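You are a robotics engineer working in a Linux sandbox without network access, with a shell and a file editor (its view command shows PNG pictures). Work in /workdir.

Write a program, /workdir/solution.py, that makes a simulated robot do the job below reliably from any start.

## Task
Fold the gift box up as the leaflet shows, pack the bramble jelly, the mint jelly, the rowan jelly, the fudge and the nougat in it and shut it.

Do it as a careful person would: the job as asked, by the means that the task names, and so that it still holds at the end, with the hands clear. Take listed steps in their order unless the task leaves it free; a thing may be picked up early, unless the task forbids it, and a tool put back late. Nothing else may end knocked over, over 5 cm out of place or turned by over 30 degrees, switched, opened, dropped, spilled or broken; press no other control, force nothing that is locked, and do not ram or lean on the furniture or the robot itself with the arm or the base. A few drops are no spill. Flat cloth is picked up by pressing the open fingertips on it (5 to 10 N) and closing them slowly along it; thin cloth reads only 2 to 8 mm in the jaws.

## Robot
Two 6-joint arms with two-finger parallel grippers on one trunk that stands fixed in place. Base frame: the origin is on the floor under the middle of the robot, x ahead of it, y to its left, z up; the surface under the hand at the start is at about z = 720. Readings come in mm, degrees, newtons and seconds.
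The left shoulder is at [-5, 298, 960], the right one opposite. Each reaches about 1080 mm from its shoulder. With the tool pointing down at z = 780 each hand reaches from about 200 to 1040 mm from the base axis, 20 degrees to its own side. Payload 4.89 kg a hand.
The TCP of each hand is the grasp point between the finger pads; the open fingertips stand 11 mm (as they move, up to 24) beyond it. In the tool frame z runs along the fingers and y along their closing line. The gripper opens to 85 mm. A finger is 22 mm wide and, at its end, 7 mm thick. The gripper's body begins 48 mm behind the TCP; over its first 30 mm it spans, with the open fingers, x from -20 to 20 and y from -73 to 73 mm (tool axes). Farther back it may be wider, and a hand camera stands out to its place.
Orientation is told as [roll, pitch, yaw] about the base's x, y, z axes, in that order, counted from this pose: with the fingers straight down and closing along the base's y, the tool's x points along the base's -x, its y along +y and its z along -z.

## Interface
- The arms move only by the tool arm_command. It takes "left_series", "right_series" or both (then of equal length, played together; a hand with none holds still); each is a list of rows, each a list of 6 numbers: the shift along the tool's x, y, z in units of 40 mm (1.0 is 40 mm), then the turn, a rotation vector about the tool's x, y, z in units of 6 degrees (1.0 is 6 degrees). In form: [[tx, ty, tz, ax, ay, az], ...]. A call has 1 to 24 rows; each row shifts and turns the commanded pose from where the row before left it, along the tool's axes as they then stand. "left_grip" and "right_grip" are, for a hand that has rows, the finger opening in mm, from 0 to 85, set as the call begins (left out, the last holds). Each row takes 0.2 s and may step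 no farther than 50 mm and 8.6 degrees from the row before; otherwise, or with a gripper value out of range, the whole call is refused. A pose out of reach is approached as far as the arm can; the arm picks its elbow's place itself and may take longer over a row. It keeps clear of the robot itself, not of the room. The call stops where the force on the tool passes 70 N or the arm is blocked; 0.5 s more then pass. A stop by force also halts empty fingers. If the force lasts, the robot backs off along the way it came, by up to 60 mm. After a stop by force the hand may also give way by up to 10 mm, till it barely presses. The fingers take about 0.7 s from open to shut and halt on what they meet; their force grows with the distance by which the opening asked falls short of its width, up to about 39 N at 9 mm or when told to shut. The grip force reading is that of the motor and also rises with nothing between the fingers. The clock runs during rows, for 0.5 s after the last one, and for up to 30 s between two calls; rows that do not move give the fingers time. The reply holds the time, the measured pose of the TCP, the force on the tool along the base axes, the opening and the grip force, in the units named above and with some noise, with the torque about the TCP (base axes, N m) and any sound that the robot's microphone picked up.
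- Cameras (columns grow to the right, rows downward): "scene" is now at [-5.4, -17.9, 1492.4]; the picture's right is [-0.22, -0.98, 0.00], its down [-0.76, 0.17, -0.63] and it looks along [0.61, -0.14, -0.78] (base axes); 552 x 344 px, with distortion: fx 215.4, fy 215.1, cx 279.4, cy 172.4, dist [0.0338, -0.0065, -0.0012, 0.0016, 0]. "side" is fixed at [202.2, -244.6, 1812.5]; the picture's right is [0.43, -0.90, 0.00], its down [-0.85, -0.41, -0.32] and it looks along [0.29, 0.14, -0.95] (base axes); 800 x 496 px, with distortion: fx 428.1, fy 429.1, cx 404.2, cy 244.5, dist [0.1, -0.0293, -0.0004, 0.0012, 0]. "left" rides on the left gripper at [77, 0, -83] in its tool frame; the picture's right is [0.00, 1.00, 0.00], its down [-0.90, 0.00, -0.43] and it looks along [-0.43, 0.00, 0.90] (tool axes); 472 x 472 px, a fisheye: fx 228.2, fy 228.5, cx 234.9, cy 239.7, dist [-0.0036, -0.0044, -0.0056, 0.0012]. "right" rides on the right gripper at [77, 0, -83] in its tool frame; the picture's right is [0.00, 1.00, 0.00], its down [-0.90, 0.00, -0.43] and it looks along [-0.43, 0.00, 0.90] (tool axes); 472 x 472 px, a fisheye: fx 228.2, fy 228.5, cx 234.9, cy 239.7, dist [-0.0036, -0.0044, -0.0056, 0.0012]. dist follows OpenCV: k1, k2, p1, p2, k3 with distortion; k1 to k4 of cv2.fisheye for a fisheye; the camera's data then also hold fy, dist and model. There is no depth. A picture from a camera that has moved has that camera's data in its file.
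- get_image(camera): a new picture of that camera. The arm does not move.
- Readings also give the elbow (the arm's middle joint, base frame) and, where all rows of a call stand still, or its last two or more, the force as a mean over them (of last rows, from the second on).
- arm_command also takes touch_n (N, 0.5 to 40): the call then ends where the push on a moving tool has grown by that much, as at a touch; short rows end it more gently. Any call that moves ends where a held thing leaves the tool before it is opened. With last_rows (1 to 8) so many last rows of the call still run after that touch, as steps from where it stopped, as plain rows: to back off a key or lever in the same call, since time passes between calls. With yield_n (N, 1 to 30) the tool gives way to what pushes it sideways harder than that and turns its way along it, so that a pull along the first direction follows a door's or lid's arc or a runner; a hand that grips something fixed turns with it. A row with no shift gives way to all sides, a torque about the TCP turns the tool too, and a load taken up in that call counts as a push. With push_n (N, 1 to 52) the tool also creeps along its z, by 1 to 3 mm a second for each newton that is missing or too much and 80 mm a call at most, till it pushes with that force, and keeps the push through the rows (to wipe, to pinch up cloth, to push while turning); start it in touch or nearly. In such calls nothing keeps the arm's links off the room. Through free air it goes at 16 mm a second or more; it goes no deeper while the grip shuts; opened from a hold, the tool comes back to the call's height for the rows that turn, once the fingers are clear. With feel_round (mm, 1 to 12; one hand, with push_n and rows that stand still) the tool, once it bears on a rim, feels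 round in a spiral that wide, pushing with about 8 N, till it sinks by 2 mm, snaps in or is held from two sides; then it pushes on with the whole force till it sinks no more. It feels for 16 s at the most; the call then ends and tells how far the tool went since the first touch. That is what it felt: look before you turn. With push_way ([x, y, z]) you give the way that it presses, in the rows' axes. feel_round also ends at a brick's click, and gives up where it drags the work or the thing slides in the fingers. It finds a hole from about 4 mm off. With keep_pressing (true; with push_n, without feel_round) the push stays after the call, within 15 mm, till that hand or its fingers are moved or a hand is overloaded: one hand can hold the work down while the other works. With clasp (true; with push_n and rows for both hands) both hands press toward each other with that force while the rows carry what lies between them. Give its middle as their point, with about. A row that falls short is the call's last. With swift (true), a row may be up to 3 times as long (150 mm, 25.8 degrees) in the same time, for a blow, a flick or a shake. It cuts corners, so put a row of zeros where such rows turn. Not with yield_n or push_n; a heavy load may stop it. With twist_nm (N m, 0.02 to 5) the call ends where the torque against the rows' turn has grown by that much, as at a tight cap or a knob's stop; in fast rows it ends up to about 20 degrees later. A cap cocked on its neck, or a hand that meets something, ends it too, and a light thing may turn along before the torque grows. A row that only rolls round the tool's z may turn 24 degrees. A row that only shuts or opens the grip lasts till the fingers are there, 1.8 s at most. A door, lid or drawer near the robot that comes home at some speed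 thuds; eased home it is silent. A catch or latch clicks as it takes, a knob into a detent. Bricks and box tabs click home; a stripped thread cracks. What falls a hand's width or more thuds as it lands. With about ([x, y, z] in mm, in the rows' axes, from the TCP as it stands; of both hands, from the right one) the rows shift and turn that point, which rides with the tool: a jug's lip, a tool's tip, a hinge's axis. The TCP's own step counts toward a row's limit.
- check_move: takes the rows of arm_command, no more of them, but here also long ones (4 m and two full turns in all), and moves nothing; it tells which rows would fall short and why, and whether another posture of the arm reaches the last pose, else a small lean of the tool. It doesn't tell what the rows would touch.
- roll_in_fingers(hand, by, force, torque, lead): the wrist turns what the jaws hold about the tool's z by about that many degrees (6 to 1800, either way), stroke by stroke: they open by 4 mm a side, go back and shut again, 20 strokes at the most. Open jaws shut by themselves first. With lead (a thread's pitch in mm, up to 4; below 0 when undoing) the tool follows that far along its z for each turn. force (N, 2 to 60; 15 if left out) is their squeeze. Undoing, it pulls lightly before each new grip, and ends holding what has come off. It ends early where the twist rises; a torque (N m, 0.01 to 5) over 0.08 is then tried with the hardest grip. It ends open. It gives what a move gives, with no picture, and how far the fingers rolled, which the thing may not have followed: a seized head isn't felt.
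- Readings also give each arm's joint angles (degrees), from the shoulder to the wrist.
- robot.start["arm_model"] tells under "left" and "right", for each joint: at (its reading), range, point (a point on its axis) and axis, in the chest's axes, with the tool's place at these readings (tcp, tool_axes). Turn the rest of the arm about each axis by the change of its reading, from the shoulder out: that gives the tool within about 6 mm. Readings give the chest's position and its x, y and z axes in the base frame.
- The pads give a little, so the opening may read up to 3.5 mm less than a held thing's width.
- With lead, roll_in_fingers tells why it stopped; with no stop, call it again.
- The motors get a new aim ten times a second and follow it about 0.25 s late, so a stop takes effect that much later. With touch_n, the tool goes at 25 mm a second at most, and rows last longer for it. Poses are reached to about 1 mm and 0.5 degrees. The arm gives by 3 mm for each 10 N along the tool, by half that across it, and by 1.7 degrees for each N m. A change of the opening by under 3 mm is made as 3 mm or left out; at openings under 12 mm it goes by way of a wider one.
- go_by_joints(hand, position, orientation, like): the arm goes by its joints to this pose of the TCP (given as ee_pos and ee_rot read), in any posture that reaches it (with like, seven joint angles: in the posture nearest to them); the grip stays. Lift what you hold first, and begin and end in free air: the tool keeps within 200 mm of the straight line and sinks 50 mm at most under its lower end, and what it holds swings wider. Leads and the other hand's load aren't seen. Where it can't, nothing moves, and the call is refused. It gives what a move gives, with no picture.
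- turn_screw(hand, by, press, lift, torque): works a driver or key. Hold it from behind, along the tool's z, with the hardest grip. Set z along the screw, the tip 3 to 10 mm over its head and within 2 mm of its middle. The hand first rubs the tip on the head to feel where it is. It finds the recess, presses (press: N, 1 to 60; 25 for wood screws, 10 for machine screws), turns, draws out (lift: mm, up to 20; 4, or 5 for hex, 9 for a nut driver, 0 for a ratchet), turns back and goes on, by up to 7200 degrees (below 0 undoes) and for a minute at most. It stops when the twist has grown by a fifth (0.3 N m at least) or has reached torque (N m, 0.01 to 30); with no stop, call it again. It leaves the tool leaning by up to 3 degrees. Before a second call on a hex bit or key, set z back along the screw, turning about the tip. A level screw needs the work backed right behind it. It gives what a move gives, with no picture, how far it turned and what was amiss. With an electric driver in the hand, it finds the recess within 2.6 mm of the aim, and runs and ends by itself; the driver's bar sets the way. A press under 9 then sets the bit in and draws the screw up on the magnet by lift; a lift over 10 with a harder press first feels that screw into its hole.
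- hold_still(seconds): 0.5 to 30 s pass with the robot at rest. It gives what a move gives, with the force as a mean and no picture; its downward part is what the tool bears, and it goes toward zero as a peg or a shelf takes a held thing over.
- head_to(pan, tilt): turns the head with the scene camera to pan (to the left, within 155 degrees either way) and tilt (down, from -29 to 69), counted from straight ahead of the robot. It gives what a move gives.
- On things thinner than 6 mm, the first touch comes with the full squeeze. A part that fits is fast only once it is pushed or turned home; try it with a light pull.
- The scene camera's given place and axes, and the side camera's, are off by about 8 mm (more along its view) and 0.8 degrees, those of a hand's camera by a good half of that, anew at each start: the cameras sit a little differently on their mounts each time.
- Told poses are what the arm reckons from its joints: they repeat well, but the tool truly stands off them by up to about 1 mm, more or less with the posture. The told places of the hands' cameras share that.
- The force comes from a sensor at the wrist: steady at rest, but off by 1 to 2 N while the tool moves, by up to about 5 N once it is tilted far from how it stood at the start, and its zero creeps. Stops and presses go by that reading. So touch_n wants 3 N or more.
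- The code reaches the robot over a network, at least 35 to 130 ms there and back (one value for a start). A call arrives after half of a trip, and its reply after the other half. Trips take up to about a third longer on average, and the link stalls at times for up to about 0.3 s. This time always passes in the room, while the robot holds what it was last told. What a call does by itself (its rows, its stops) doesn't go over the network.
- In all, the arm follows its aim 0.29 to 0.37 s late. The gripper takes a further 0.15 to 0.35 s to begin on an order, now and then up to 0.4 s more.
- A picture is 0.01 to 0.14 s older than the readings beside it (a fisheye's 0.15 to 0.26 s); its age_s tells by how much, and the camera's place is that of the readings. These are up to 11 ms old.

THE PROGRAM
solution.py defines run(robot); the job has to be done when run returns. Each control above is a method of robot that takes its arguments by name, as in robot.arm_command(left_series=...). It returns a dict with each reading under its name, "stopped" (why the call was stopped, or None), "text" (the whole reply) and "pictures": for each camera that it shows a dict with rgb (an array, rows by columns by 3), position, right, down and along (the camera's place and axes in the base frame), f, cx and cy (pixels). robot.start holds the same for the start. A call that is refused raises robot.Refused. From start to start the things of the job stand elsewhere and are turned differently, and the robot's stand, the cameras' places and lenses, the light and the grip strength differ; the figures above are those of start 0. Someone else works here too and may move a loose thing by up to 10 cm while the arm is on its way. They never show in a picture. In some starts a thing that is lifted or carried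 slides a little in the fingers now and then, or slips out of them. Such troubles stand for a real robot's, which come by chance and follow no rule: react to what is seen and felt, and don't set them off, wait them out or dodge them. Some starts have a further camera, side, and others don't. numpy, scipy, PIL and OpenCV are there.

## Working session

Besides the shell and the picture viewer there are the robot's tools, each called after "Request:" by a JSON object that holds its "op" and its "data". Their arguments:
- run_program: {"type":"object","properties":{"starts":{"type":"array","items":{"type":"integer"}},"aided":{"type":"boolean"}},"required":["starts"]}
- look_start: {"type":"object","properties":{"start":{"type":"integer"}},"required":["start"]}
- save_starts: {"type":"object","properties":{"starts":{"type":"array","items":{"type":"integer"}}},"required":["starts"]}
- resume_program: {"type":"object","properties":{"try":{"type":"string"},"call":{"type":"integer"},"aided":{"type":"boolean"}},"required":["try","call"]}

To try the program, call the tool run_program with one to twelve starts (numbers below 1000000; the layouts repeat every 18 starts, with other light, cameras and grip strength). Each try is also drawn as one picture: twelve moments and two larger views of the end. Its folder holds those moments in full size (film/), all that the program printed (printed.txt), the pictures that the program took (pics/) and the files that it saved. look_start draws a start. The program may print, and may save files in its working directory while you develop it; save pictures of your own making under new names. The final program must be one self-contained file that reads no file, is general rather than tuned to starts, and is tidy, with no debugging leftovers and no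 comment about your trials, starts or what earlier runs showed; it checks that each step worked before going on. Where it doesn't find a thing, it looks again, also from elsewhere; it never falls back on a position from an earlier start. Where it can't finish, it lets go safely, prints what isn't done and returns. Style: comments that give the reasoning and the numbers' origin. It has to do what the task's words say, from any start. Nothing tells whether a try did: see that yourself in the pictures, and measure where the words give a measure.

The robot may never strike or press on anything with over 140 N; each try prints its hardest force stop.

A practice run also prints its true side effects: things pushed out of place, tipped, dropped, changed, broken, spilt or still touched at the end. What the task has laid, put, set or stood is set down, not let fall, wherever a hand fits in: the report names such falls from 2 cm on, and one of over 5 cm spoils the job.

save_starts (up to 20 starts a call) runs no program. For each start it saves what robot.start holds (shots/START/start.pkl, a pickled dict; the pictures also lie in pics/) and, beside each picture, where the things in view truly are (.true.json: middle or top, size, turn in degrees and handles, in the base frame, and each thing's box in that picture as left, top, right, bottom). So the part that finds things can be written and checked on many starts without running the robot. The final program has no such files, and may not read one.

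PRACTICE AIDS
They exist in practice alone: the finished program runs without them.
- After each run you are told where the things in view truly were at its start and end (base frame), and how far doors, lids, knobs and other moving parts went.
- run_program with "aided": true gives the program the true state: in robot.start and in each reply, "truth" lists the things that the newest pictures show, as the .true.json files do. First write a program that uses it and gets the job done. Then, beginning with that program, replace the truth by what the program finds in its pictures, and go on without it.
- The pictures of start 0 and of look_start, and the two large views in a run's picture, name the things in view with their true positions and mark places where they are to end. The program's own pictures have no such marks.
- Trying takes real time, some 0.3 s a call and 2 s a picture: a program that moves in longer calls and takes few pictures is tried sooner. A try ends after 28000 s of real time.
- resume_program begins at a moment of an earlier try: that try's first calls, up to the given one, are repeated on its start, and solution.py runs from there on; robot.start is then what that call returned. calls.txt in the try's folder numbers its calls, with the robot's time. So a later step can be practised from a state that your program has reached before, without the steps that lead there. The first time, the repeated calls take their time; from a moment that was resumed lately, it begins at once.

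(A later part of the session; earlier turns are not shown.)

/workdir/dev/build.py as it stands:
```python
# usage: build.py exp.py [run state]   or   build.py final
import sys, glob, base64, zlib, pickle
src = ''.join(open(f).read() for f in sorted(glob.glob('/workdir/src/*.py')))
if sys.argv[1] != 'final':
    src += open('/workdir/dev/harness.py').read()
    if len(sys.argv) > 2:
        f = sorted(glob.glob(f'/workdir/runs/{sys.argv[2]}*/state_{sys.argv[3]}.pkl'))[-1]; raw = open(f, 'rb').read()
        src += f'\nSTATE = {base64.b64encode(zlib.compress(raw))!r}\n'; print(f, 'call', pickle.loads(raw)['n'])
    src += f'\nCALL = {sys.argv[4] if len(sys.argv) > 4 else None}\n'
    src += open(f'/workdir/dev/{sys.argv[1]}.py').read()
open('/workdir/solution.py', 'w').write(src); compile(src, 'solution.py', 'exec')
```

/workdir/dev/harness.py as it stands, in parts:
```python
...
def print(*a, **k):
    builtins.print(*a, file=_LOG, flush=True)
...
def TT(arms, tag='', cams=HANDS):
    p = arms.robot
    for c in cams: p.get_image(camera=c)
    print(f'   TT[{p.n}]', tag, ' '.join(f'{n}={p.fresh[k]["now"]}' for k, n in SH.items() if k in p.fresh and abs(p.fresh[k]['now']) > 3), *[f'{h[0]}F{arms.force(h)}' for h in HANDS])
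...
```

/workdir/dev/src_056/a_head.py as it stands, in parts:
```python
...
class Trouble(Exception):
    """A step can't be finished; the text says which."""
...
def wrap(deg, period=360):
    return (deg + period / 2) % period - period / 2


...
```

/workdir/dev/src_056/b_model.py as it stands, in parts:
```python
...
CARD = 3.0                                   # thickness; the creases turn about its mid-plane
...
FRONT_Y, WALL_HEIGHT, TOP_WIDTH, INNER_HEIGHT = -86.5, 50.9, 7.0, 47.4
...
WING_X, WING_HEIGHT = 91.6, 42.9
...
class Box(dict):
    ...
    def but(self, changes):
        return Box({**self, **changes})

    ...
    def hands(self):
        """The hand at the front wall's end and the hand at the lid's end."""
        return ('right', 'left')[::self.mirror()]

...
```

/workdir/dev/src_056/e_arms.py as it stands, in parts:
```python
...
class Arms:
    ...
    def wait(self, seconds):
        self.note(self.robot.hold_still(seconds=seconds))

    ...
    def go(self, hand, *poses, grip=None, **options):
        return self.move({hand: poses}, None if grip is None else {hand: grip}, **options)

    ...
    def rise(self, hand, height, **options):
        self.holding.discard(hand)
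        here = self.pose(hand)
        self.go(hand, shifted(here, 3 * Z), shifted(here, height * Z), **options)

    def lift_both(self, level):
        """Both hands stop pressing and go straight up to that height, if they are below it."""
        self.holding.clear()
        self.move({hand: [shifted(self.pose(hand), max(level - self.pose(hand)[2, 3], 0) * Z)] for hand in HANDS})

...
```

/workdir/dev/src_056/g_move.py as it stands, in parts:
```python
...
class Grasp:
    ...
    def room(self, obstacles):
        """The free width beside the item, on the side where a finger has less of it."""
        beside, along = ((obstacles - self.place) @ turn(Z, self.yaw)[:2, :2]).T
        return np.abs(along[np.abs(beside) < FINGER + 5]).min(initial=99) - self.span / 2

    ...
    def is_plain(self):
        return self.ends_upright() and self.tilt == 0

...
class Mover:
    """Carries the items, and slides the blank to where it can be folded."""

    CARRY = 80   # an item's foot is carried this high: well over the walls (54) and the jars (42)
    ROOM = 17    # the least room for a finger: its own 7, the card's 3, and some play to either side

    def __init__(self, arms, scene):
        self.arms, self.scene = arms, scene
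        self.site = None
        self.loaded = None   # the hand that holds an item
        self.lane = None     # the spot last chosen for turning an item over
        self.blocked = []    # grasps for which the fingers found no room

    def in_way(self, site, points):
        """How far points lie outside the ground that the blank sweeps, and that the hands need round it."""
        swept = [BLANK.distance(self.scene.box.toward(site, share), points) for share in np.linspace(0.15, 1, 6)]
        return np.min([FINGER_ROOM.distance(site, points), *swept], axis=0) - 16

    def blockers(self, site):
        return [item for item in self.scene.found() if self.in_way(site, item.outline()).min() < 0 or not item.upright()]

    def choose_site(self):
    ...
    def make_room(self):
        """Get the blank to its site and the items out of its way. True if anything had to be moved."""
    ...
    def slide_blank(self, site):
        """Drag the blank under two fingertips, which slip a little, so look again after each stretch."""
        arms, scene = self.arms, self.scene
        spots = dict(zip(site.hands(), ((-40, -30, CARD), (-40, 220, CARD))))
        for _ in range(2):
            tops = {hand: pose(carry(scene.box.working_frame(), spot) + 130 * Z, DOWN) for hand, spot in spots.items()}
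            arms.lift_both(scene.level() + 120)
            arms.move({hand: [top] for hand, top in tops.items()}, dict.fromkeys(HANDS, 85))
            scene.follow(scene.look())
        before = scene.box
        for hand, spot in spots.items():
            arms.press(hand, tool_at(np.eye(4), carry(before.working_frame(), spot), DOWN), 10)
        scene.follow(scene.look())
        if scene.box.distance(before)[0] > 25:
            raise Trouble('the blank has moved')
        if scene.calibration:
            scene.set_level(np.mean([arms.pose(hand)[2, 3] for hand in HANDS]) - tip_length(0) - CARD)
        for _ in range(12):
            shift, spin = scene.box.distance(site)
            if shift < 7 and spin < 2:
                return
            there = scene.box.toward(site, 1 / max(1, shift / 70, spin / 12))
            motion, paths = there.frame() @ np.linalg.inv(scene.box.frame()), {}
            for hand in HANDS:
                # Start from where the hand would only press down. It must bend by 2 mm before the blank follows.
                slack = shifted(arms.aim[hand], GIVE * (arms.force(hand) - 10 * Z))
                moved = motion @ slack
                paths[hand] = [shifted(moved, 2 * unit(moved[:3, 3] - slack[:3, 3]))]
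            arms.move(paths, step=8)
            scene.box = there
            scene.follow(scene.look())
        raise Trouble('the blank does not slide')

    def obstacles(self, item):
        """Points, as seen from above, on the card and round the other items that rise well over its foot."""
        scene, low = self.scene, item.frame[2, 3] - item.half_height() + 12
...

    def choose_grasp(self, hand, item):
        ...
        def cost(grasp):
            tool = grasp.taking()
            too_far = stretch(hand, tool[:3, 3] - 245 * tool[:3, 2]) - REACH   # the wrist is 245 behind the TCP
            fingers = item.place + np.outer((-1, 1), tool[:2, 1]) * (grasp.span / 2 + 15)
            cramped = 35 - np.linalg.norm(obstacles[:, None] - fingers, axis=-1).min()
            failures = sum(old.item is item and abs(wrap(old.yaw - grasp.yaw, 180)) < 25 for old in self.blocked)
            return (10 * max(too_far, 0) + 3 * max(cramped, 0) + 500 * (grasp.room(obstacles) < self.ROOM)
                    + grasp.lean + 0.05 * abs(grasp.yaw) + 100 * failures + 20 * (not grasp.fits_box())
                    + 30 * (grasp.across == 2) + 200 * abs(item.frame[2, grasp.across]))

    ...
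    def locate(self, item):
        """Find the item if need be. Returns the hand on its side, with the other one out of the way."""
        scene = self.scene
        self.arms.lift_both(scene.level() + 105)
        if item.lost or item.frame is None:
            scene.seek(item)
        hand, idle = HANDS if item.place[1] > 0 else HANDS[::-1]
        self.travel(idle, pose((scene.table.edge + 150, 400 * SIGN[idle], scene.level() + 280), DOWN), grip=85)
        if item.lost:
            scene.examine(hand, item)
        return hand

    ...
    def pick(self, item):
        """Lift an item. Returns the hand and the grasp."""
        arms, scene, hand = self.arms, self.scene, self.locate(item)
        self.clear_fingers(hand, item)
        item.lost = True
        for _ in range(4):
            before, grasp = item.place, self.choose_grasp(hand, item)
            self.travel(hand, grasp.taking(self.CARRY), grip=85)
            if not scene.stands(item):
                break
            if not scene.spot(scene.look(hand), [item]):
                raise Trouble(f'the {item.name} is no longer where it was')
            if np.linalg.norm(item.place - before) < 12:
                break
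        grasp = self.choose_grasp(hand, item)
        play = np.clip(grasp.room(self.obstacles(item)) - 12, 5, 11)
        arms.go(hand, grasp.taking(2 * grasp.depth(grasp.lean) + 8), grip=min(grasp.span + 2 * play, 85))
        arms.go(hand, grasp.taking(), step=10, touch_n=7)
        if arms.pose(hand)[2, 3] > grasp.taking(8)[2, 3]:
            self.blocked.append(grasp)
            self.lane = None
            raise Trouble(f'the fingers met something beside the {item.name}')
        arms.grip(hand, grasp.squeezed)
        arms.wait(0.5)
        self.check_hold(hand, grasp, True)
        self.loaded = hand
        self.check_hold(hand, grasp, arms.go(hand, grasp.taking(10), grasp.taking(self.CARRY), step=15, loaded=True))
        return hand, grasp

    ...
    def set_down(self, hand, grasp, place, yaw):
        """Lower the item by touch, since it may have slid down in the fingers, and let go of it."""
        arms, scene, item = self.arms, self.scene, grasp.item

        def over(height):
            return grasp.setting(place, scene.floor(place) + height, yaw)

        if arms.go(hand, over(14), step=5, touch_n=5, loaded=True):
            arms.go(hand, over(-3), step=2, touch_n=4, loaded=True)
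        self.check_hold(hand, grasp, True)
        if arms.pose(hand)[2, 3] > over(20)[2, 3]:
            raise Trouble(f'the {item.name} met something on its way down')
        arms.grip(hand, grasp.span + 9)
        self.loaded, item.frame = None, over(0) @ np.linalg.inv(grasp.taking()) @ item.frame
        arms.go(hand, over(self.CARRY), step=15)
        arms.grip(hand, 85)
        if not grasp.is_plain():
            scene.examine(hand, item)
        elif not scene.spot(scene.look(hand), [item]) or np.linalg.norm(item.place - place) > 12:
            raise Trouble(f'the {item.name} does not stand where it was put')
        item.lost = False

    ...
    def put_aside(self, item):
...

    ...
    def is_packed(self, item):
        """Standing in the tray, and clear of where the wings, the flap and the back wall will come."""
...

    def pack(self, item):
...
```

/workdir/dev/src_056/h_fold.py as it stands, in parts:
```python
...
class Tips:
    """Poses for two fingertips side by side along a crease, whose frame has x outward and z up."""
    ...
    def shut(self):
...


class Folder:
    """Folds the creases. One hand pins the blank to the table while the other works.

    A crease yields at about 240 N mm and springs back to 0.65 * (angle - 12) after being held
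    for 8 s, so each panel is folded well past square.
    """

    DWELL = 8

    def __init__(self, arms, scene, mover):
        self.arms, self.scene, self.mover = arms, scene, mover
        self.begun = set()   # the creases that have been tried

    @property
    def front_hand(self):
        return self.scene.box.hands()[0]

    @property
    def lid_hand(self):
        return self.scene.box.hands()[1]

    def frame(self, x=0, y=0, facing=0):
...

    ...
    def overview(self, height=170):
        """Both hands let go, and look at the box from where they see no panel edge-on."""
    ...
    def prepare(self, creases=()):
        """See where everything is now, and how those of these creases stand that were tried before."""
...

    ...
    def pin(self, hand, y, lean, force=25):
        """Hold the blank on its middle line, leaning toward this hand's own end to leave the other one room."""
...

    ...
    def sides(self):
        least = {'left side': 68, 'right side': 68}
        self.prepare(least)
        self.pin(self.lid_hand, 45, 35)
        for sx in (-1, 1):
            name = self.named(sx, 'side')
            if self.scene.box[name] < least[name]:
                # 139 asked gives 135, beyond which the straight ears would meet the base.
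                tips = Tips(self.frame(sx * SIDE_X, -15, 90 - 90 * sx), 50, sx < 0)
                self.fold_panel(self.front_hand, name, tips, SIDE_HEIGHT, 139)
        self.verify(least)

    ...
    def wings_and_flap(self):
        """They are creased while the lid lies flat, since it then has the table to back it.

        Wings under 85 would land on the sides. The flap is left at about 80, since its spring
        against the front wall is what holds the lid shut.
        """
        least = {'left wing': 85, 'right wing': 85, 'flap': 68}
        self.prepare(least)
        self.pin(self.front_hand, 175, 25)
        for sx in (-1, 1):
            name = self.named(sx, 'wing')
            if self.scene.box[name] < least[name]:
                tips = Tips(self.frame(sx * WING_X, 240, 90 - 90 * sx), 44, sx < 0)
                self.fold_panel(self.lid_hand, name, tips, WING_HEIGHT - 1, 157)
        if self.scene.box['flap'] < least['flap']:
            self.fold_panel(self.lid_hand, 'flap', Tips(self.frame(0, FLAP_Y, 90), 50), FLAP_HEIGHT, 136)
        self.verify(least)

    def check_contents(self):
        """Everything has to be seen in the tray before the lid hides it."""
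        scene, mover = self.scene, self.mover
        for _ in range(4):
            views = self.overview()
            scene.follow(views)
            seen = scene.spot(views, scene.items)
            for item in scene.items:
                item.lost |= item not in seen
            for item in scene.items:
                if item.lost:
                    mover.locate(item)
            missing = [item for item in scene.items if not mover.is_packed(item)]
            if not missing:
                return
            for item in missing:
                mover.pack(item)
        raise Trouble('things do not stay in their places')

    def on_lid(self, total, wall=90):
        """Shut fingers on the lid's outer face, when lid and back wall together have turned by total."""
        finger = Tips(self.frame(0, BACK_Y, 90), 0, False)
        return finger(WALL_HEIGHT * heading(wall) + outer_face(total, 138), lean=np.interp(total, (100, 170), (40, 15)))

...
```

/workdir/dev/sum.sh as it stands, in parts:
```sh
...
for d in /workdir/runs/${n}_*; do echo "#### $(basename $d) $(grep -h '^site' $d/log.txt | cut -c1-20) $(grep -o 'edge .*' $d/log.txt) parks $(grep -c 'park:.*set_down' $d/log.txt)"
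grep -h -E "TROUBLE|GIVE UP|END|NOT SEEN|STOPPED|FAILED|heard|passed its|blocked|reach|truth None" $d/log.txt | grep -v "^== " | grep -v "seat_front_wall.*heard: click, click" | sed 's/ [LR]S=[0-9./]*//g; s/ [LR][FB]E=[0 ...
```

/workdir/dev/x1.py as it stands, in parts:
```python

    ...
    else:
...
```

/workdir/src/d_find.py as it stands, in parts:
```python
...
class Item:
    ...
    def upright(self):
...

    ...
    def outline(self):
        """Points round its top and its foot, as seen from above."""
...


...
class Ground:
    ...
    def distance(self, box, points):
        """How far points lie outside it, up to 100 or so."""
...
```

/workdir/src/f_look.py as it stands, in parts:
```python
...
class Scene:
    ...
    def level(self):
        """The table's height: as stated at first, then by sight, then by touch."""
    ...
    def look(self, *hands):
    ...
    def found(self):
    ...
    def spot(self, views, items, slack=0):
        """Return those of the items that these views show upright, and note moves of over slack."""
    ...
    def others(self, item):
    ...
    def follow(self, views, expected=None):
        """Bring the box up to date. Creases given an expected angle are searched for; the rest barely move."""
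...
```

```bash
cd /workdir && python3 - <<'E'
import sys; sys.path.insert(0,'dev'); from ed import sub, cut
sub('src/g_move.py', '''        self.loaded = None   # the hand that holds an item
        self.lane = None     # the spot last chosen for turning an item over
        self.blocked = []    # grasps for which the fingers found no room
''', '''        self.packing = False   # until then, an item in the tray is in the way
        self.loaded = None     # the hand that holds an item
        self.lane = None       # the spot last chosen for turning an item over
        self.blocked = []      # grasps for which the fingers found no room
''')
sub('src/g_move.py', '''        return [item for item in self.scene.found() if self.in_way(site, item.outline()).min() < 0 or not item.upright()]
''', '''        return [item for item in self.scene.found() if not (self.packing and self.is_packed(item))
                and (self.in_way(site, item.outline()).min() < 0 or not item.upright())]
''')
sub('src/g_move.py', '''        spots = dict(zip(site.hands(), ((-40, -30, CARD), (-40, 220, CARD))))
''', '''        front = (-40, FRONT_Y + TOP_WIDTH / 2, WALL_HEIGHT + CARD) if self.packing else (-40, -30, CARD)
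        spots = dict(zip(site.hands(), (front, (-40, 220, CARD))))
''')
sub('src/g_move.py', '''            scene.box = there
            scene.follow(scene.look())
''', '''            for item in scene.found():
                if self.is_packed(item):
                    item.frame = motion @ item.frame
            scene.box = there
            scene.follow(scene.look())
''')
sub('src/g_move.py', '''        scene = self.scene
        if item.lost:
            self.locate(item)
        for other in scene.others(item):
''', '''        scene, self.packing = self.scene, True
        if item.lost:
            self.locate(item)
        if scene.box.distance(self.site)[0] > 45:   # a slot may then be out of reach
            self.make_room()
        for other in scene.others(item):
''')
sub('src/h_fold.py', '''    DWELL = 8

''', '''    DWELL = 8
    # Wings under 85 would land on the sides. The flap is left at about 80, since its spring
    # against the front wall is what holds the lid shut.
    ON_LID = {'left wing': 85, 'right wing': 85, 'flap': 68}

''')
cut('src/h_fold.py', '''        """They are creased while the lid lies flat''', '''        self.prepare(least)
        self.pin(self.front_hand, 175, 25)''', '''        """They are creased while the lid lies flat, since it then has the table to back it."""
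        least = self.ON_LID
''')
cut('src/h_fold.py', '    def check_contents(self):', '    def on_lid(', '''    def check_contents(self):
        """Everything has to be seen in the tray before the lid hides it, and nothing may have been bent."""
        scene, mover = self.scene, self.mover
        for _ in range(4):
            views = self.overview()
            scene.follow(views, {name: scene.box[name] for name in self.ON_LID})
            seen = scene.spot(views, scene.items)
            for item in scene.items:
                item.lost |= item not in seen
            for item in scene.items:
                if item.lost:
                    mover.locate(item)
            missing = [item for item in scene.items if not mover.is_packed(item)]
            for item in missing:
                mover.pack(item)
            if any(scene.box[name] < angle - 2 for name, angle in self.ON_LID.items()):   # 2 for the sight's error
                self.wings_and_flap()
            elif not missing and not mover.make_room():
                return
        raise Trouble('things do not stay in their places')

''')
open('/workdir/dev/x6.py','w').write('''# practice only: shift the box before the nougat goes in, and bend a wing outward
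_pack0 = Mover.pack
DONE = []
def _pack(s, item):
    if item.name == 'nougat' and not DONE:
        DONE.append(1); s.packing = True; b = s.scene.box
        s.slide_blank(b.but({'x': b['x'] - 35, 'y': b['y'] + 70, 'yaw': b['yaw'] + 10})); print('   SHIFTED')
        a = s.arms; a.lift_both(s.scene.level() + 150)
        f = Folder(a, s.scene, s); f.overview(); f.pin(f.front_hand, 150, 35)
        fin = Tips(f.frame(WING_X, 240, 0), 0); h = f.lid_hand
        a.go(h, fin((-20, 90), face=-1), grip=0); a.go(h, fin((-20, 30), face=-1), fin((22, 22), face=-1), step=4); a.wait(4); a.rise(h, 100); print('   BENT'); TT(a)
        s.scene.follow(f.overview())
    _pack0(s, item)
Mover.pack = _pack
''')
E
python3 dev/build.py x6 056_start21 12
```

```text
/workdir/runs/056_start21/state_12.pkl call 456
```

Request:
{"op": "resume_program", "data": {"try": "056_start21", "call": 456, "aided": true}}

```text
start 21: the program crashed; ended at 871 s after 0 calls; force stops 0; side effects: none; picture: runs/058_start21/film.png
truly, at the start (base frame, mm): gift box middle [715.0, -112.0, 721.0], turned 4.0 degrees; bramble jelly middle [668.0, -356.0, 741.0], turned -120.0 degrees; gift box inside top [715.0, -110.0, 723.0], turned 4.0 degrees; mint jelly middle [856.0, -330.0, 741.0], turned -174.0 degrees; rowan jelly middle [767.0, -396.0, 741.0], turned 10.0 degrees; fudge middle [610.0, 391.0, 732.0], turned -85.0 degrees; nougat middle [587.0, 277.0, 732.0], turned 139.0 degrees; gift box left front ear middle [602.0, -233.0, 721.0], turned to -0.0 degrees (shut 90.0, open 0.0); gift box left lid wing middle [588.0, 102.0, 721.0], turned to 0.0 degrees (shut 90.0, open 0.0); gift box left back ear middle [586.0, -9.0, 721.0], turned to 0.0 degrees (shut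 90.0, open 0.0); gift box lid middle [700.0, 107.0, 721.0], turned to 0.0 degrees (shut 90.0, open 0.0); gift box inner wall middle [728.0, -281.0, 721.0], turned to -0.0 degrees (shut 90.0, open 0.0); gift box lid flap middle [692.0, 209.0, 721.0], turned to 0.0 degrees (shut 90.0, open 0.0); gift box wall top middle [726.0, -253.0, 721.0], turned to -0.0 degrees (shut 90.0, open 0.0); gift box front wall middle [724.0, -224.0, 721.0], turned to -0.0 degrees (shut 90.0, open 0.0); gift box left side middle [594.0, -121.0, 721.0], turned to 0.0 degrees (shut 90.0, open 0.0)
truly, at the end (base frame, mm): gift box middle [714.0, -121.0, 721.0], turned 1.0 degrees; bramble jelly middle [659.0, -86.0, 744.0], turned -119.0 degrees; gift box inside top [713.0, -119.0, 723.0], turned 1.0 degrees; mint jelly middle [713.0, -84.0, 744.0], turned -172.0 degrees; rowan jelly middle [770.0, -83.0, 744.0], turned 11.0 degrees; fudge middle [682.0, -151.0, 735.0], turned -90.0 degrees; nougat middle [587.0, 277.0, 732.0], turned 139.0 degrees; gift box wall top middle [715.0, -204.0, 772.0], turned to 94.4 degrees (shut 90.0, open 0.0); gift box inner wall middle [714.0, -200.0, 747.0], turned to 84.8 degrees (shut 90.0, open 0.0); gift box left front ear middle [647.0, -205.0, 747.0], turned to 89.6 degrees (shut 90.0, open 0.0); gift box front wall middle [715.0, -208.0, 747.0], turned to 89.5 degrees (shut 90.0, open 0.0); gift box left side middle [617.0, -122.0, 747.0], turned to 89.7 degrees (shut 90.0, open 0.0); gift box right front ear middle [782.0, -203.0, 747.0], turned to 89.6 degrees (shut 90.0, open 0.0); gift box left back ear middle [644.0, -37.0, 747.0], turned to 87.1 degrees (shut 90.0, open 0.0); gift box right side middle [810.0, -120.0, 747.0], turned to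 89.7 degrees (shut 90.0, open 0.0); gift box right back ear middle [781.0, -35.0, 747.0], turned to 87.0 degrees (shut 90.0, open 0.0)
truly, parts that move: gift box left front ear turns from 90 (shut) to 0 (open) degrees: -0 at the start, -4.2 to 136.3 on the way, 89.6 at the end; gift box left lid wing turns from 90 (shut) to 0 (open) degrees: 0 at the start, 0 to 153.8 on the way, 91.3 at the end; gift box left back ear turns from 90 (shut) to 0 (open) degrees: 0 at the start, -4.2 to 147.1 on the way, 87.1 at the end; gift box lid turns from 90 (shut) to 0 (open) degrees: 0 at the start, -1.6 to 14.3 on the way, -0.7 at the end; gift box inner wall turns from 90 (shut) to 0 (open) degrees: -0 at the start, -0 to 108.6 on the way, 84.8 at the end; gift box lid flap turns from 90 (shut) to 0 (open) degrees: 0 at the start, 0 to 134.7 on the way, 79.5 at the end; gift box wall top turns from 90 (shut) to 0 (open) degrees: -0 at the start, -0 to 96.8 on the way, 94.4 at the end; gift box front wall turns from 90 (shut) to 0 (open) degrees: -0 at the start, -0 to 95.2 on the way, 89.5 at the end
Traceback (most recent call last):
  File "solution.py", line 1817, in run
    job = steps(scene, mover, Folder(arms, scene, mover))
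                              ~~~~~~^^^^^^^^^^^^^^^^^^^^
  File "solution.py", line 1879, in _init
    _init0(s, arms, *a); s.begun = arms.begun
                                   ^^^^^^^^^^
AttributeError: 'Arms' object has no attribute 'begun'
```

```bash
cd /workdir; grep -v "hold\[" runs/058*/log.txt | sed 's/ [LR]S=[0-9./]*//g; s/ [LR][FB]E=[0-9./]*//g' | cut -c1-190
```

```text
(no output)
```

```bash
cd /workdir && grep -n "^def run\|^STATE\|^CALL\|^DONE" solution.py | cut -c1-80; wc -l solution.py dev/harness.py runs/058*/solution.py; diff solution.py runs/058*/solution.py | head -5 | cut -c1-200; tail -25 solution.py | cut -c1-160
```

```text
1813:def run(robot):
1934:STATE = b'eJztnXnAVlW1/xVBzQkRcMIBRBRFRERURARFJCQ0Q1JTI8AXXpJJhghJc0IcUFNf5
1936:CALL = None
1939:DONE = []
  1950 solution.py
   102 dev/harness.py
  1950 runs/058_start21/solution.py
  4002 total
    """log the truth after every go() called directly from these functions"""
    go0 = Arms.go
    def go(s, *a, **k):
        r = go0(s, *a, **k); f = sys._getframe(1)
        if f.f_code.co_name in names or f.f_code.co_name == 'grip' and f.f_back.f_code.co_name in names: TT(s, f'{f.f_code.co_name}:{f.f_lineno} w={s.opening(a[
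        return r
    Arms.go = go

STATE = b'eJztnXnAVlW1/xVBzQkRcMIBRBRFRERURARFJCQ0Q1JTI8AXXpJJhghJc0IcUFNf51lTU8sGtX7lTSwzu6Zlo002l3UbbLhdbbLfXmsPZ4/n7DOf53n2948uvQ/X4Bw/z1rfvYZ9Qe8bnttqE9R5Pc

CALL = None
# practice only: shift the box before the nougat goes in, and bend a wing outward
_pack0 = Mover.pack
DONE = []
def _pack(s, item):
    if item.name == 'nougat' and not DONE:
        DONE.append(1); s.packing = True; b = s.scene.box
        s.slide_blank(b.but({'x': b['x'] - 35, 'y': b['y'] + 70, 'yaw': b['yaw'] + 10})); print('   SHIFTED')
        a = s.arms; a.lift_both(s.scene.level() + 150)
        f = Folder(a, s.scene, s); f.overview(); f.pin(f.front_hand, 150, 35)
        fin = Tips(f.frame(WING_X, 240, 0), 0); h = f.lid_hand
        a.go(h, fin((-20, 90), face=-1), grip=0); a.go(h, fin((-20, 30), face=-1), fin((22, 22), face=-1), step=4); a.wait(4); a.rise(h, 100); print('   BENT');
        s.scene.follow(f.overview())
    _pack0(s, item)
Mover.pack = _pack
```

```bash
cd /workdir && cat dev/x1.py dev/x6.py > /tmp/x && mv /tmp/x dev/x6.py && python3 dev/build.py x6 056_start21 12 && grep -c "^def run" solution.py
```

```text
/workdir/runs/056_start21/state_12.pkl call 456
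2
```

Request:
{"op": "resume_program", "data": {"try": "056_start21", "call": 456, "aided": true}}

```text
start 21: the program ran to its end; ended at 2497 s after 1044 calls; force stops 0; side effects: none; picture: runs/059_start21/film.png
truly, at the start (base frame, mm): gift box middle [715.0, -112.0, 721.0], turned 4.0 degrees; bramble jelly middle [668.0, -356.0, 741.0], turned -120.0 degrees; gift box inside top [715.0, -110.0, 723.0], turned 4.0 degrees; mint jelly middle [856.0, -330.0, 741.0], turned -174.0 degrees; rowan jelly middle [767.0, -396.0, 741.0], turned 10.0 degrees; fudge middle [610.0, 391.0, 732.0], turned -85.0 degrees; nougat middle [587.0, 277.0, 732.0], turned 139.0 degrees; gift box left front ear middle [602.0, -233.0, 721.0], turned to -0.0 degrees (shut 90.0, open 0.0); gift box left lid wing middle [588.0, 102.0, 721.0], turned to 0.0 degrees (shut 90.0, open 0.0); gift box left back ear middle [586.0, -9.0, 721.0], turned to 0.0 degrees (shut 90.0, open 0.0); gift box lid middle [700.0, 107.0, 721.0], turned to 0.0 degrees (shut 90.0, open 0.0); gift box inner wall middle [728.0, -281.0, 721.0], turned to -0.0 degrees (shut 90.0, open 0.0); gift box lid flap middle [692.0, 209.0, 721.0], turned to 0.0 degrees (shut 90.0, open 0.0); gift box wall top middle [726.0, -253.0, 721.0], turned to -0.0 degrees (shut 90.0, open 0.0); gift box front wall middle [724.0, -224.0, 721.0], turned to -0.0 degrees (shut 90.0, open 0.0); gift box left side middle [594.0, -121.0, 721.0], turned to 0.0 degrees (shut 90.0, open 0.0)
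truly, at the end (base frame, mm): gift box middle [707.0, -117.0, 721.0], turned 1.0 degrees; bramble jelly middle [653.0, -82.0, 744.0], turned -119.0 degrees; gift box inside top [707.0, -116.0, 723.0], turned 1.0 degrees; mint jelly middle [707.0, -81.0, 744.0], turned -170.0 degrees; rowan jelly middle [764.0, -79.0, 744.0], turned 12.0 degrees; fudge middle [596.0, -417.0, 732.0], turned -90.0 degrees; nougat middle [844.0, -385.0, 732.0], turned 90.0 degrees; gift box left front ear middle [641.0, -202.0, 747.0], turned to 89.6 degrees (shut 90.0, open 0.0); gift box wall top middle [708.0, -201.0, 772.0], turned to 93.9 degrees (shut 90.0, open 0.0); gift box front wall middle [708.0, -204.0, 747.0], turned to 89.5 degrees (shut 90.0, open 0.0); gift box inner wall middle [708.0, -197.0, 747.0], turned to 85.3 degrees (shut 90.0, open 0.0); gift box left side middle [611.0, -118.0, 747.0], turned to 89.8 degrees (shut 90.0, open 0.0); gift box lid flap middle [704.0, 187.0, 742.0], turned to 79.3 degrees (shut 90.0, open 0.0); gift box right side middle [804.0, -116.0, 747.0], turned to 89.8 degrees (shut 90.0, open 0.0); gift box left lid wing middle [613.0, 104.0, 741.0], turned to 91.2 degrees (shut 90.0, open 0.0); gift box left back ear middle [638.0, -33.0, 747.0], turned to 87.0 degrees (shut 90.0, open 0.0)
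truly, parts that move: gift box left front ear turns from 90 (shut) to 0 (open) degrees: -0 at the start, -0 to 90.9 on the way, 89.6 at the end; gift box left lid wing turns from 90 (shut) to 0 (open) degrees: 0 at the start, 0 to 91.3 on the way, 91.2 at the end; gift box left back ear turns from 90 (shut) to 0 (open) degrees: 0 at the start, 0 to 87.1 on the way, 87 at the end; gift box lid turns from 90 (shut) to 0 (open) degrees: 0 at the start, -0.9 to 0 on the way, -0.5 at the end; gift box inner wall turns from 90 (shut) to 0 (open) degrees: -0 at the start, -0 to 85.4 on the way, 85.3 at the end; gift box lid flap turns from 90 (shut) to 0 (open) degrees: 0 at the start, 0 to 79.5 on the way, 79.3 at the end; gift box wall top turns from 90 (shut) to 0 (open) degrees: -0 at the start, -0 to 94.4 on the way, 93.9 at the end; gift box front wall turns from 90 (shut) to 0 (open) degrees: -0 at the start, -0 to 90.5 on the way, 89.5 at the end
```

```bash
cd /workdir; grep -v "hold\[" runs/059*/log.txt | sed 's/ [LR]S=[0-9./]*//g; s/ [LR][FB]E=[0-9./]*//g' | cut -c1-190
```

```text
== 12 pack the nougat: call 456 t=0
[461] t=878 _pack:1967>slide_blank:1106 0.56 box 714.3 -121.3 719.2 0.8 (err 0.3 -0.3 -0.2) FL=79/80
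[466] t=882 _pack:1967>slide_blank:1106 0.56 box 714.4 -121.3 719.2 0.9 (err 0.4 -0.3 -0.1) FL=79/80
[476] t=897 _pack:1967>slide_blank:1110 0.63 box 714.2 -120.3 719.2 0.8 (err 0.2 0.7 -0.2) FL=79/80
[480] t=902 _pack:1967>slide_blank:1131 0.67 box 686.5 -62.6 719.2 7.9 (err 0.5 0.4 -0.1) FL=79/79
[484] t=905 _pack:1967>slide_blank:1131 0.74 box 681.3 -55.8 719.2 9.9 (err 0.3 0.2 -0.1) FL=79/79
   SHIFTED
[497] t=921 _pack:1969>pin:1453>hold:1446 0.61 box 682.5 -55.6 719.2 10.1 (err 1.5 0.4 0.1) FL=80/79
   [498] _pack:1971 left hand out of reach, approached as far as the arm can: row 21 (row 21: joint 6 at its end (1 is at the shoulder); short by 3.0 mm and 8.0 degrees)
TROUBLE pack the nougat : a pose was out of reach ['_pack:1971', 'go:773', 'move:754']
   TT[500]  LW=91.3 RW=91.2 FL=79.4 lF[ 1.5 -0.1 -0.5] rF[ 0.8 -0.4 26. ]
[524] t=969 side:1305>take:1298>pick:1215>clear_fingers:1209>examine:942 0.62 box 681.8 -55.4 719.2 10.0 (err 0.8 0.6 0.0) FL=80/79
   fallen[524] >fit_item:926>find_fallen:1902 nou q=0.72 at [579.5 302.2 731.8] top [0. 0. 1.] x [ 0.7 -0.7 -0. ] | truth [579.0, 303.0, 732.0] 0
   spot[527] nou at [579. 303.] err [0. 0.] 0 z732.0
   [536] k:1324>make_room:1090>put_aside:1305>park:1293>set_down:1258 stopped in row 9 (left hand): TOUCH
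   spot[543] nou at [596. 353.] err [-1.  1.] 0 z732.0
[548] t=1012 _pack:1973>pack:1324>make_room:1093>slide_blank:1106 0.50 box 682.0 -56.0 719.2 10.1 (err 1.0 -0.0 0.1) FL=79/79
[553] t=1015 _pack:1973>pack:1324>make_room:1093>slide_blank:1106 0.51 box 681.8 -56.1 719.2 10.1 (err 0.8 -0.1 0.1) FL=79/79
[565] t=1033 _pack:1973>pack:1324>make_room:1093>slide_blank:1110 0.65 box 681.7 -55.0 719.2 9.9 (err 0.7 1.0 -0.1) FL=79/79
[569] t=1037 _pack:1973>pack:1324>make_room:1093>slide_blank:1131 0.69 box 708.2 -116.7 719.2 0.7 (err 1.2 0.3 -0.3) FL=79/79
   spot[574] min at [709. -86.] err [2. 2.] z744.0
   [583] _pack:1973>pack:1328>put_aside:1305>park:1293>set_down:1258 stopped in row 9 (right hand): TOUCH
   spot[590] min at [ 905. -282.] err [0. 1.] z741.0
   spot[595] nou at [596. 353.] err [-1.  1.] 0 z732.0
[605] t=1098 _pack:1973>pack:1335 0.60 box 707.6 -118.0 719.2 0.6 (err 0.6 -1.0 -0.4) FL=78
   [607] _pack:1973>pack:1338>set_down:1258 stopped in row 9 (left hand): TOUCH
   spot[614] nou at [ 742. -147.] err [ 1. -1.] -1 z735.0
== 13 check the contents: call 614 t=1113
[619] t=1119 check_contents:1717 0.70 box 708.5 -117.5 719.2 0.7 (err 1.5 -0.5 -0.3) FL=79/79
   spot[624] fud at [ 677. -148.] err [ 1. -1.] 0 z735.0
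   [626] 1726>_pack:1973>pack:1328>put_aside:1305>take:1298>pick:1229 stopped in row 4 (right hand): TOUCH
TROUBLE check the contents : the fingers met something beside the fudge ['check_contents:1726', '_pack:1973', 'pack:1328', 'put_aside:1305', 'take:1298', 'pick:1233']
   TT[628]  FW=89.5 WT=93.9 IW=85.3 lF[ 1.  -0.4 -0.5] rF[-0.9 -1.   4. ]
[635] t=1146 check_contents:1717 0.75 box 708.5 -117.5 719.2 0.8 (err 1.5 -0.5 -0.2) FL=79/79
[654] t=1176 check_contents:1723>locate:1190>examine:942 0.63 box 708.1 -117.1 719.2 0.7 (err 1.1 -0.1 -0.3) FL=78
   fallen[654] >fit_item:926>find_fallen:1902 fud q=0.76 at [ 676.6 -146.2  736.4] top [-0. -0.  1.] x [-0. -1.  0.] | truth [676.0, -147.0, 735.0] 0
   spot[659] fud at [ 676. -146.] err [0. 1.] 0 z735.0
   [668] >_pack:1973>pack:1328>put_aside:1305>park:1293>set_down:1258 stopped in row 9 (right hand): TOUCH
   spot[675] fud at [ 599. -416.] err [2. 2.] 0 z732.0
   spot[680] nou at [ 745. -147.] err [ 1. -1.] 0 z735.0
   [689] >_pack:1973>pack:1328>put_aside:1305>park:1293>set_down:1258 stopped in row 9 (right hand): TOUCH
   spot[696] nou at [ 846. -383.] err [2. 2.] 0 z732.0
   spot[701] min at [ 905. -282.] err [0. 1.] z741.0
[711] t=1278 check_contents:1726>_pack:1973>pack:1335 0.64 box 708.8 -116.4 719.2 0.7 (err 1.8 0.6 -0.3) FL=78
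   [713] check_contents:1726>_pack:1973>pack:1338>set_down:1258 stopped in row 9 (right hand): TOUCH
   spot[720] min at [710. -81.] err [3. 0.] z744.0
[725] t=1300 check_contents:1717 0.72 box 708.6 -117.7 719.2 0.8 (err 1.6 -0.7 -0.2) FL=79/79
   spot[730] fud at [ 597. -417.] err [0. 1.] 0 z732.0
   [739] :1726>_pack:1973>pack:1329>take:1301>park:1293>set_down:1258 stopped in row 9 (right hand): TOUCH
   spot[746] fud at [ 596. -416.] err [0. 2.] 0 z732.0
   spot[751] fud at [ 596. -416.] err [0. 2.] 0 z732.0
   [760] :1726>_pack:1973>pack:1329>take:1301>park:1293>set_down:1258 stopped in row 9 (right hand): TOUCH
   spot[767] fud at [ 596. -415.] err [0. 1.] 0 z732.0
   spot[772] fud at [ 596. -415.] err [0. 1.] 0 z732.0
   [781] :1726>_pack:1973>pack:1329>take:1301>park:1293>set_down:1258 stopped in row 9 (right hand): TOUCH
   spot[788] fud at [ 596. -416.] err [0. 1.] 0 z732.0
   spot[793] fud at [ 596. -416.] err [0. 1.] 0 z732.0
   [802] :1726>_pack:1973>pack:1329>take:1301>park:1293>set_down:1258 stopped in row 9 (right hand): TOUCH
   spot[809] fud at [ 596. -415.] err [0. 2.] 0 z732.0
   spot[814] fud at [ 596. -416.] err [0. 1.] 0 z732.0
   [823] :1726>_pack:1973>pack:1329>take:1301>park:1293>set_down:1258 stopped in row 9 (right hand): TOUCH
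   spot[830] fud at [ 597. -416.] err [0. 1.] 0 z732.0
   spot[835] fud at [ 597. -416.] err [0. 1.] 0 z732.0
   [844] :1726>_pack:1973>pack:1329>take:1301>park:1293>set_down:1258 stopped in row 9 (right hand): TOUCH
   spot[851] fud at [ 595. -415.] err [-1.  1.] 0 z732.0
   spot[856] fud at [ 596. -415.] err [0. 1.] 0 z732.0
   [865] :1726>_pack:1973>pack:1329>take:1301>park:1293>set_down:1258 stopped in row 9 (right hand): TOUCH
   spot[872] fud at [ 596. -416.] err [0. 1.] 0 z732.0
TROUBLE check the contents : the fudge does not come to stand upright ['check_contents:1726', '_pack:1973', 'pack:1329', 'take:1302']
   TT[874]  FW=89.5 WT=93.9 IW=85.3 LW=91.2 FL=79.3 lF[ 0.6  0.1 -1.3] rF[ 1.  -0.1 -0.8]
[881] t=1540 check_contents:1717 0.73 box 708.6 -117.5 719.2 0.8 (err 1.6 -0.5 -0.2) FL=79/79
   spot[886] fud at [ 596. -416.] err [0. 1.] 0 z732.0
   [895] :1726>_pack:1973>pack:1329>take:1301>park:1293>set_down:1258 stopped in row 9 (right hand): TOUCH
   spot[902] fud at [ 596. -416.] err [0. 1.] 0 z732.0
   spot[907] fud at [ 596. -416.] err [0. 1.] 0 z732.0
   [916] :1726>_pack:1973>pack:1329>take:1301>park:1293>set_down:1258 stopped in row 9 (right hand): TOUCH
   spot[923] fud at [ 596. -416.] err [0. 1.] 0 z732.0
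   spot[928] fud at [ 596. -416.] err [0. 1.] 0 z732.0
   [937] :1726>_pack:1973>pack:1329>take:1301>park:1293>set_down:1258 stopped in row 9 (right hand): TOUCH
   spot[944] fud at [ 597. -416.] err [1. 1.] 0 z732.0
   spot[949] fud at [ 596. -416.] err [0. 1.] 0 z732.0
   [958] :1726>_pack:1973>pack:1329>take:1301>park:1293>set_down:1258 stopped in row 9 (right hand): TOUCH
   spot[965] fud at [ 597. -415.] err [0. 1.] 0 z732.0
   spot[970] fud at [ 596. -415.] err [-1.  1.] 0 z732.0
   [979] :1726>_pack:1973>pack:1329>take:1301>park:1293>set_down:1258 stopped in row 9 (right hand): TOUCH
   spot[986] fud at [ 597. -416.] err [0. 1.] 0 z732.0
   spot[991] fud at [ 597. -416.] err [0. 1.] 0 z732.0
   [1000] :1726>_pack:1973>pack:1329>take:1301>park:1293>set_down:1258 stopped in row 9 (right hand): TOUCH
   spot[1007] fud at [ 596. -415.] err [0. 2.] 0 z732.0
   spot[1012] fud at [ 596. -415.] err [0. 2.] 0 z732.0
   [1021] :1726>_pack:1973>pack:1329>take:1301>park:1293>set_down:1258 stopped in row 9 (right hand): TOUCH
   spot[1028] fud at [ 596. -416.] err [0. 1.] 0 z732.0
TROUBLE check the contents : the fudge does not come to stand upright ['check_contents:1726', '_pack:1973', 'pack:1329', 'take:1302']
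   TT[1030]  FW=89.5 WT=93.9 IW=85.3 LW=91.2 FL=79.3 lF[ 0.2  0.3 -1.2] rF[ 1.4 -0.7  0.4]
[1037] t=1782 check_contents:1717 0.73 box 708.4 -117.6 719.2 0.8 (err 1.4 -0.6 -0.2) FL=79/79
   spot[1042] fud at [ 596. -416.] err [0. 1.] 0 z732.0
   [1051] :1726>_pack:1973>pack:1329>take:1301>park:1293>set_down:1258 stopped in row 9 (right hand): TOUCH
   spot[1058] fud at [ 596. -415.] err [0. 1.] 0 z732.0
   spot[1063] fud at [ 596. -415.] err [0. 1.] 0 z732.0
   [1072] :1726>_pack:1973>pack:1329>take:1301>park:1293>set_down:1258 stopped in row 9 (right hand): TOUCH
   spot[1079] fud at [ 596. -415.] err [0. 1.] 0 z732.0
   spot[1084] fud at [ 596. -415.] err [0. 1.] 0 z732.0
   [1093] :1726>_pack:1973>pack:1329>take:1301>park:1293>set_down:1258 stopped in row 9 (right hand): TOUCH
   spot[1100] fud at [ 597. -416.] err [0. 1.] 0 z732.0
   spot[1105] fud at [ 597. -416.] err [0. 1.] 0 z732.0
   [1114] :1726>_pack:1973>pack:1329>take:1301>park:1293>set_down:1258 stopped in row 9 (right hand): TOUCH
   spot[1121] fud at [ 595. -415.] err [0. 1.] 0 z732.0
   spot[1126] fud at [ 596. -415.] err [1. 1.] 0 z732.0
   [1135] :1726>_pack:1973>pack:1329>take:1301>park:1293>set_down:1258 stopped in row 9 (right hand): TOUCH
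   spot[1142] fud at [ 596. -415.] err [0. 2.] 0 z732.0
   spot[1147] fud at [ 596. -415.] err [0. 2.] 0 z732.0
   [1156] :1726>_pack:1973>pack:1329>take:1301>park:1293>set_down:1258 stopped in row 9 (right hand): TOUCH
   spot[1163] fud at [ 596. -416.] err [0. 1.] 0 z732.0
   spot[1168] fud at [ 596. -416.] err [0. 1.] 0 z732.0
   [1177] :1726>_pack:1973>pack:1329>take:1301>park:1293>set_down:1258 stopped in row 9 (right hand): TOUCH
   spot[1184] fud at [ 597. -416.] err [1. 0.] 0 z732.0
TROUBLE check the contents : the fudge does not come to stand upright ['check_contents:1726', '_pack:1973', 'pack:1329', 'take:1302']
   TT[1186]  FW=89.5 WT=93.9 IW=85.3 LW=91.2 FL=79.3 lF[ 0.5  0.2 -0.7] rF[ 1.1 -0.6  0. ]
[1193] t=2021 check_contents:1717 0.73 box 708.4 -117.4 719.2 0.8 (err 1.4 -0.4 -0.2) FL=79/79
   spot[1198] fud at [ 597. -415.] err [1. 1.] 0 z732.0
   [1207] :1726>_pack:1973>pack:1329>take:1301>park:1293>set_down:1258 stopped in row 9 (right hand): TOUCH
   spot[1214] fud at [ 596. -417.] err [0. 1.] 0 z732.0
   spot[1219] fud at [ 596. -417.] err [0. 1.] 0 z732.0
   [1228] :1726>_pack:1973>pack:1329>take:1301>park:1293>set_down:1258 stopped in row 9 (right hand): TOUCH
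   spot[1235] fud at [ 596. -415.] err [0. 2.] 0 z732.0
   spot[1240] fud at [ 596. -416.] err [0. 1.] 0 z732.0
   [1249] :1726>_pack:1973>pack:1329>take:1301>park:1293>set_down:1258 stopped in row 9 (right hand): TOUCH
   spot[1256] fud at [ 597. -415.] err [0. 1.] 0 z732.0
   spot[1261] fud at [ 597. -415.] err [0. 1.] 0 z732.0
   [1270] :1726>_pack:1973>pack:1329>take:1301>park:1293>set_down:1258 stopped in row 9 (right hand): TOUCH
   spot[1277] fud at [ 595. -415.] err [0. 1.] 0 z732.0
   spot[1282] fud at [ 595. -415.] err [0. 1.] 0 z732.0
   [1291] :1726>_pack:1973>pack:1329>take:1301>park:1293>set_down:1258 stopped in row 9 (right hand): TOUCH
   spot[1298] fud at [ 596. -415.] err [0. 1.] 0 z732.0
   spot[1303] fud at [ 596. -415.] err [0. 1.] 0 z732.0
   [1312] :1726>_pack:1973>pack:1329>take:1301>park:1293>set_down:1258 stopped in row 9 (right hand): TOUCH
   spot[1319] fud at [ 597. -416.] err [1. 1.] 0 z732.0
   spot[1324] fud at [ 596. -416.] err [0. 1.] 0 z732.0
   [1333] :1726>_pack:1973>pack:1329>take:1301>park:1293>set_down:1258 stopped in row 9 (right hand): TOUCH
   spot[1340] fud at [ 597. -415.] err [0. 1.] 0 z732.0
TROUBLE check the contents : the fudge does not come to stand upright ['check_contents:1726', '_pack:1973', 'pack:1329', 'take:1302']
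   TT[1342]  FW=89.5 WT=93.9 IW=85.3 LW=91.2 FL=79.3 lF[ 0.4  0.4 -1. ] rF[ 0.1 -0.1 -0.7]
[1349] t=2260 check_contents:1717 0.73 box 708.5 -117.6 719.2 0.8 (err 1.5 -0.6 -0.2) FL=79/79
   spot[1354] fud at [ 597. -415.] err [0. 1.] 0 z732.0
   [1363] :1726>_pack:1973>pack:1329>take:1301>park:1293>set_down:1258 stopped in row 9 (right hand): TOUCH
   spot[1370] fud at [ 596. -416.] err [0. 1.] 0 z732.0
   spot[1375] fud at [ 596. -416.] err [0. 1.] 0 z732.0
   [1384] :1726>_pack:1973>pack:1329>take:1301>park:1293>set_down:1258 stopped in row 9 (right hand): TOUCH
   spot[1391] fud at [ 596. -415.] err [0. 1.] 0 z732.0
   spot[1396] fud at [ 596. -416.] err [0. 0.] 0 z732.0
   [1405] :1726>_pack:1973>pack:1329>take:1301>park:1293>set_down:1258 stopped in row 9 (right hand): TOUCH
   spot[1412] fud at [ 597. -415.] err [1. 1.] 0 z732.0
   spot[1417] fud at [ 596. -415.] err [0. 1.] 0 z732.0
   [1426] :1726>_pack:1973>pack:1329>take:1301>park:1293>set_down:1258 stopped in row 9 (right hand): TOUCH
   spot[1433] fud at [ 597. -416.] err [0. 1.] 0 z732.0
   spot[1438] fud at [ 597. -416.] err [0. 1.] 0 z732.0
   [1447] :1726>_pack:1973>pack:1329>take:1301>park:1293>set_down:1258 stopped in row 9 (right hand): TOUCH
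   spot[1454] fud at [ 596. -415.] err [0. 1.] 0 z732.0
   spot[1459] fud at [ 596. -415.] err [0. 1.] 0 z732.0
   [1468] :1726>_pack:1973>pack:1329>take:1301>park:1293>set_down:1258 stopped in row 9 (right hand): TOUCH
   spot[1475] fud at [ 596. -416.] err [0. 0.] 0 z732.0
   spot[1480] fud at [ 596. -415.] err [0. 1.] 0 z732.0
   [1489] :1726>_pack:1973>pack:1329>take:1301>park:1293>set_down:1258 stopped in row 9 (right hand): TOUCH
   spot[1496] fud at [ 596. -416.] err [0. 1.] 0 z732.0
TROUBLE check the contents : the fudge does not come to stand upright ['check_contents:1726', '_pack:1973', 'pack:1329', 'take:1302']
   TT[1498]  FW=89.5 WT=93.9 IW=85.3 LW=91.2 FL=79.3 lF[ 0.7  0.1 -1.4] rF[ 0.4 -0.3 -0.2]
GIVE UP
```

```bash
cd /workdir && python3 - <<'E'
import sys; sys.path.insert(0,'dev'); from ed import sub, cut
sub('src/g_move.py', '''            for item in scene.found():
                if self.is_packed(item):
                    item.frame = motion @ item.frame
            scene.box = there
            scene.follow(scene.look())
''', '''            scene.box = there
            scene.follow(scene.look())
            for item, inside in contents:
                item.frame = scene.box.frame() @ inside
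''')
sub('src/g_move.py', '''        for _ in range(12):
            shift, spin = scene.box.distance(site)
''', '''        contents = [(item, np.linalg.inv(scene.box.frame()) @ item.frame) for item in scene.found()
                    if self.is_packed(item)]
        for _ in range(12):
            shift, spin = scene.box.distance(site)
''')
sub('src/g_move.py', '''            failures = sum(old.item is item and abs(wrap(old.yaw - grasp.yaw, 180)) < 25 for old in self.blocked)
''', '''            failures = sum(np.linalg.norm(old.place - item.place) < 15 and abs(wrap(old.yaw - grasp.yaw, 180)) < 25
                           for old in self.blocked)
''')
sub('src/g_move.py', "ROOM = 17    # the least room for a finger: its own 7, the card's 3, and some play to either side", "ROOM = 19    # the least room for a finger: 13 at its bulge, 3 for the card, and some play")
sub('src/g_move.py', "play = np.clip(grasp.room(self.obstacles(item)) - 12, 5, 11)", "play = np.clip(grasp.room(self.obstacles(item)) - self.ROOM, 4, 11)")
sub('src/g_move.py', '''        if not grasp.is_plain():
            self.lane, yaw = spot, math.copysign(90, yaw) * (grasp.across == 2)
''', '''        if not grasp.is_plain():
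            self.lane, yaw = spot, math.copysign(90, yaw) * (grasp.across == 2)
        elif grasp.across == 0 and grasp.lean == 0:
            yaw = math.copysign(90, yaw)   # so that the next grasp across its width is a comfortable one
''')
sub('dev/x6.py', "fin = Tips(f.frame(WING_X, 240, 0), 0)", "fin = Tips(f.frame(WING_X, 240, 0), 0, False)")
sub('dev/x6.py', "    _pack0(s, item)\n", "    _pack0(s, item)\n    if item.name == 'nougat' and len(DONE) == 1:\n        DONE.append(2); s.put_aside(s.scene.items[3]); s.put_aside(s.scene.items[1]); print('   UNPACKED')\n")
E
python3 dev/build.py x6 056_start21 12
```

```text
/workdir/runs/056_start21/state_12.pkl call 456
```

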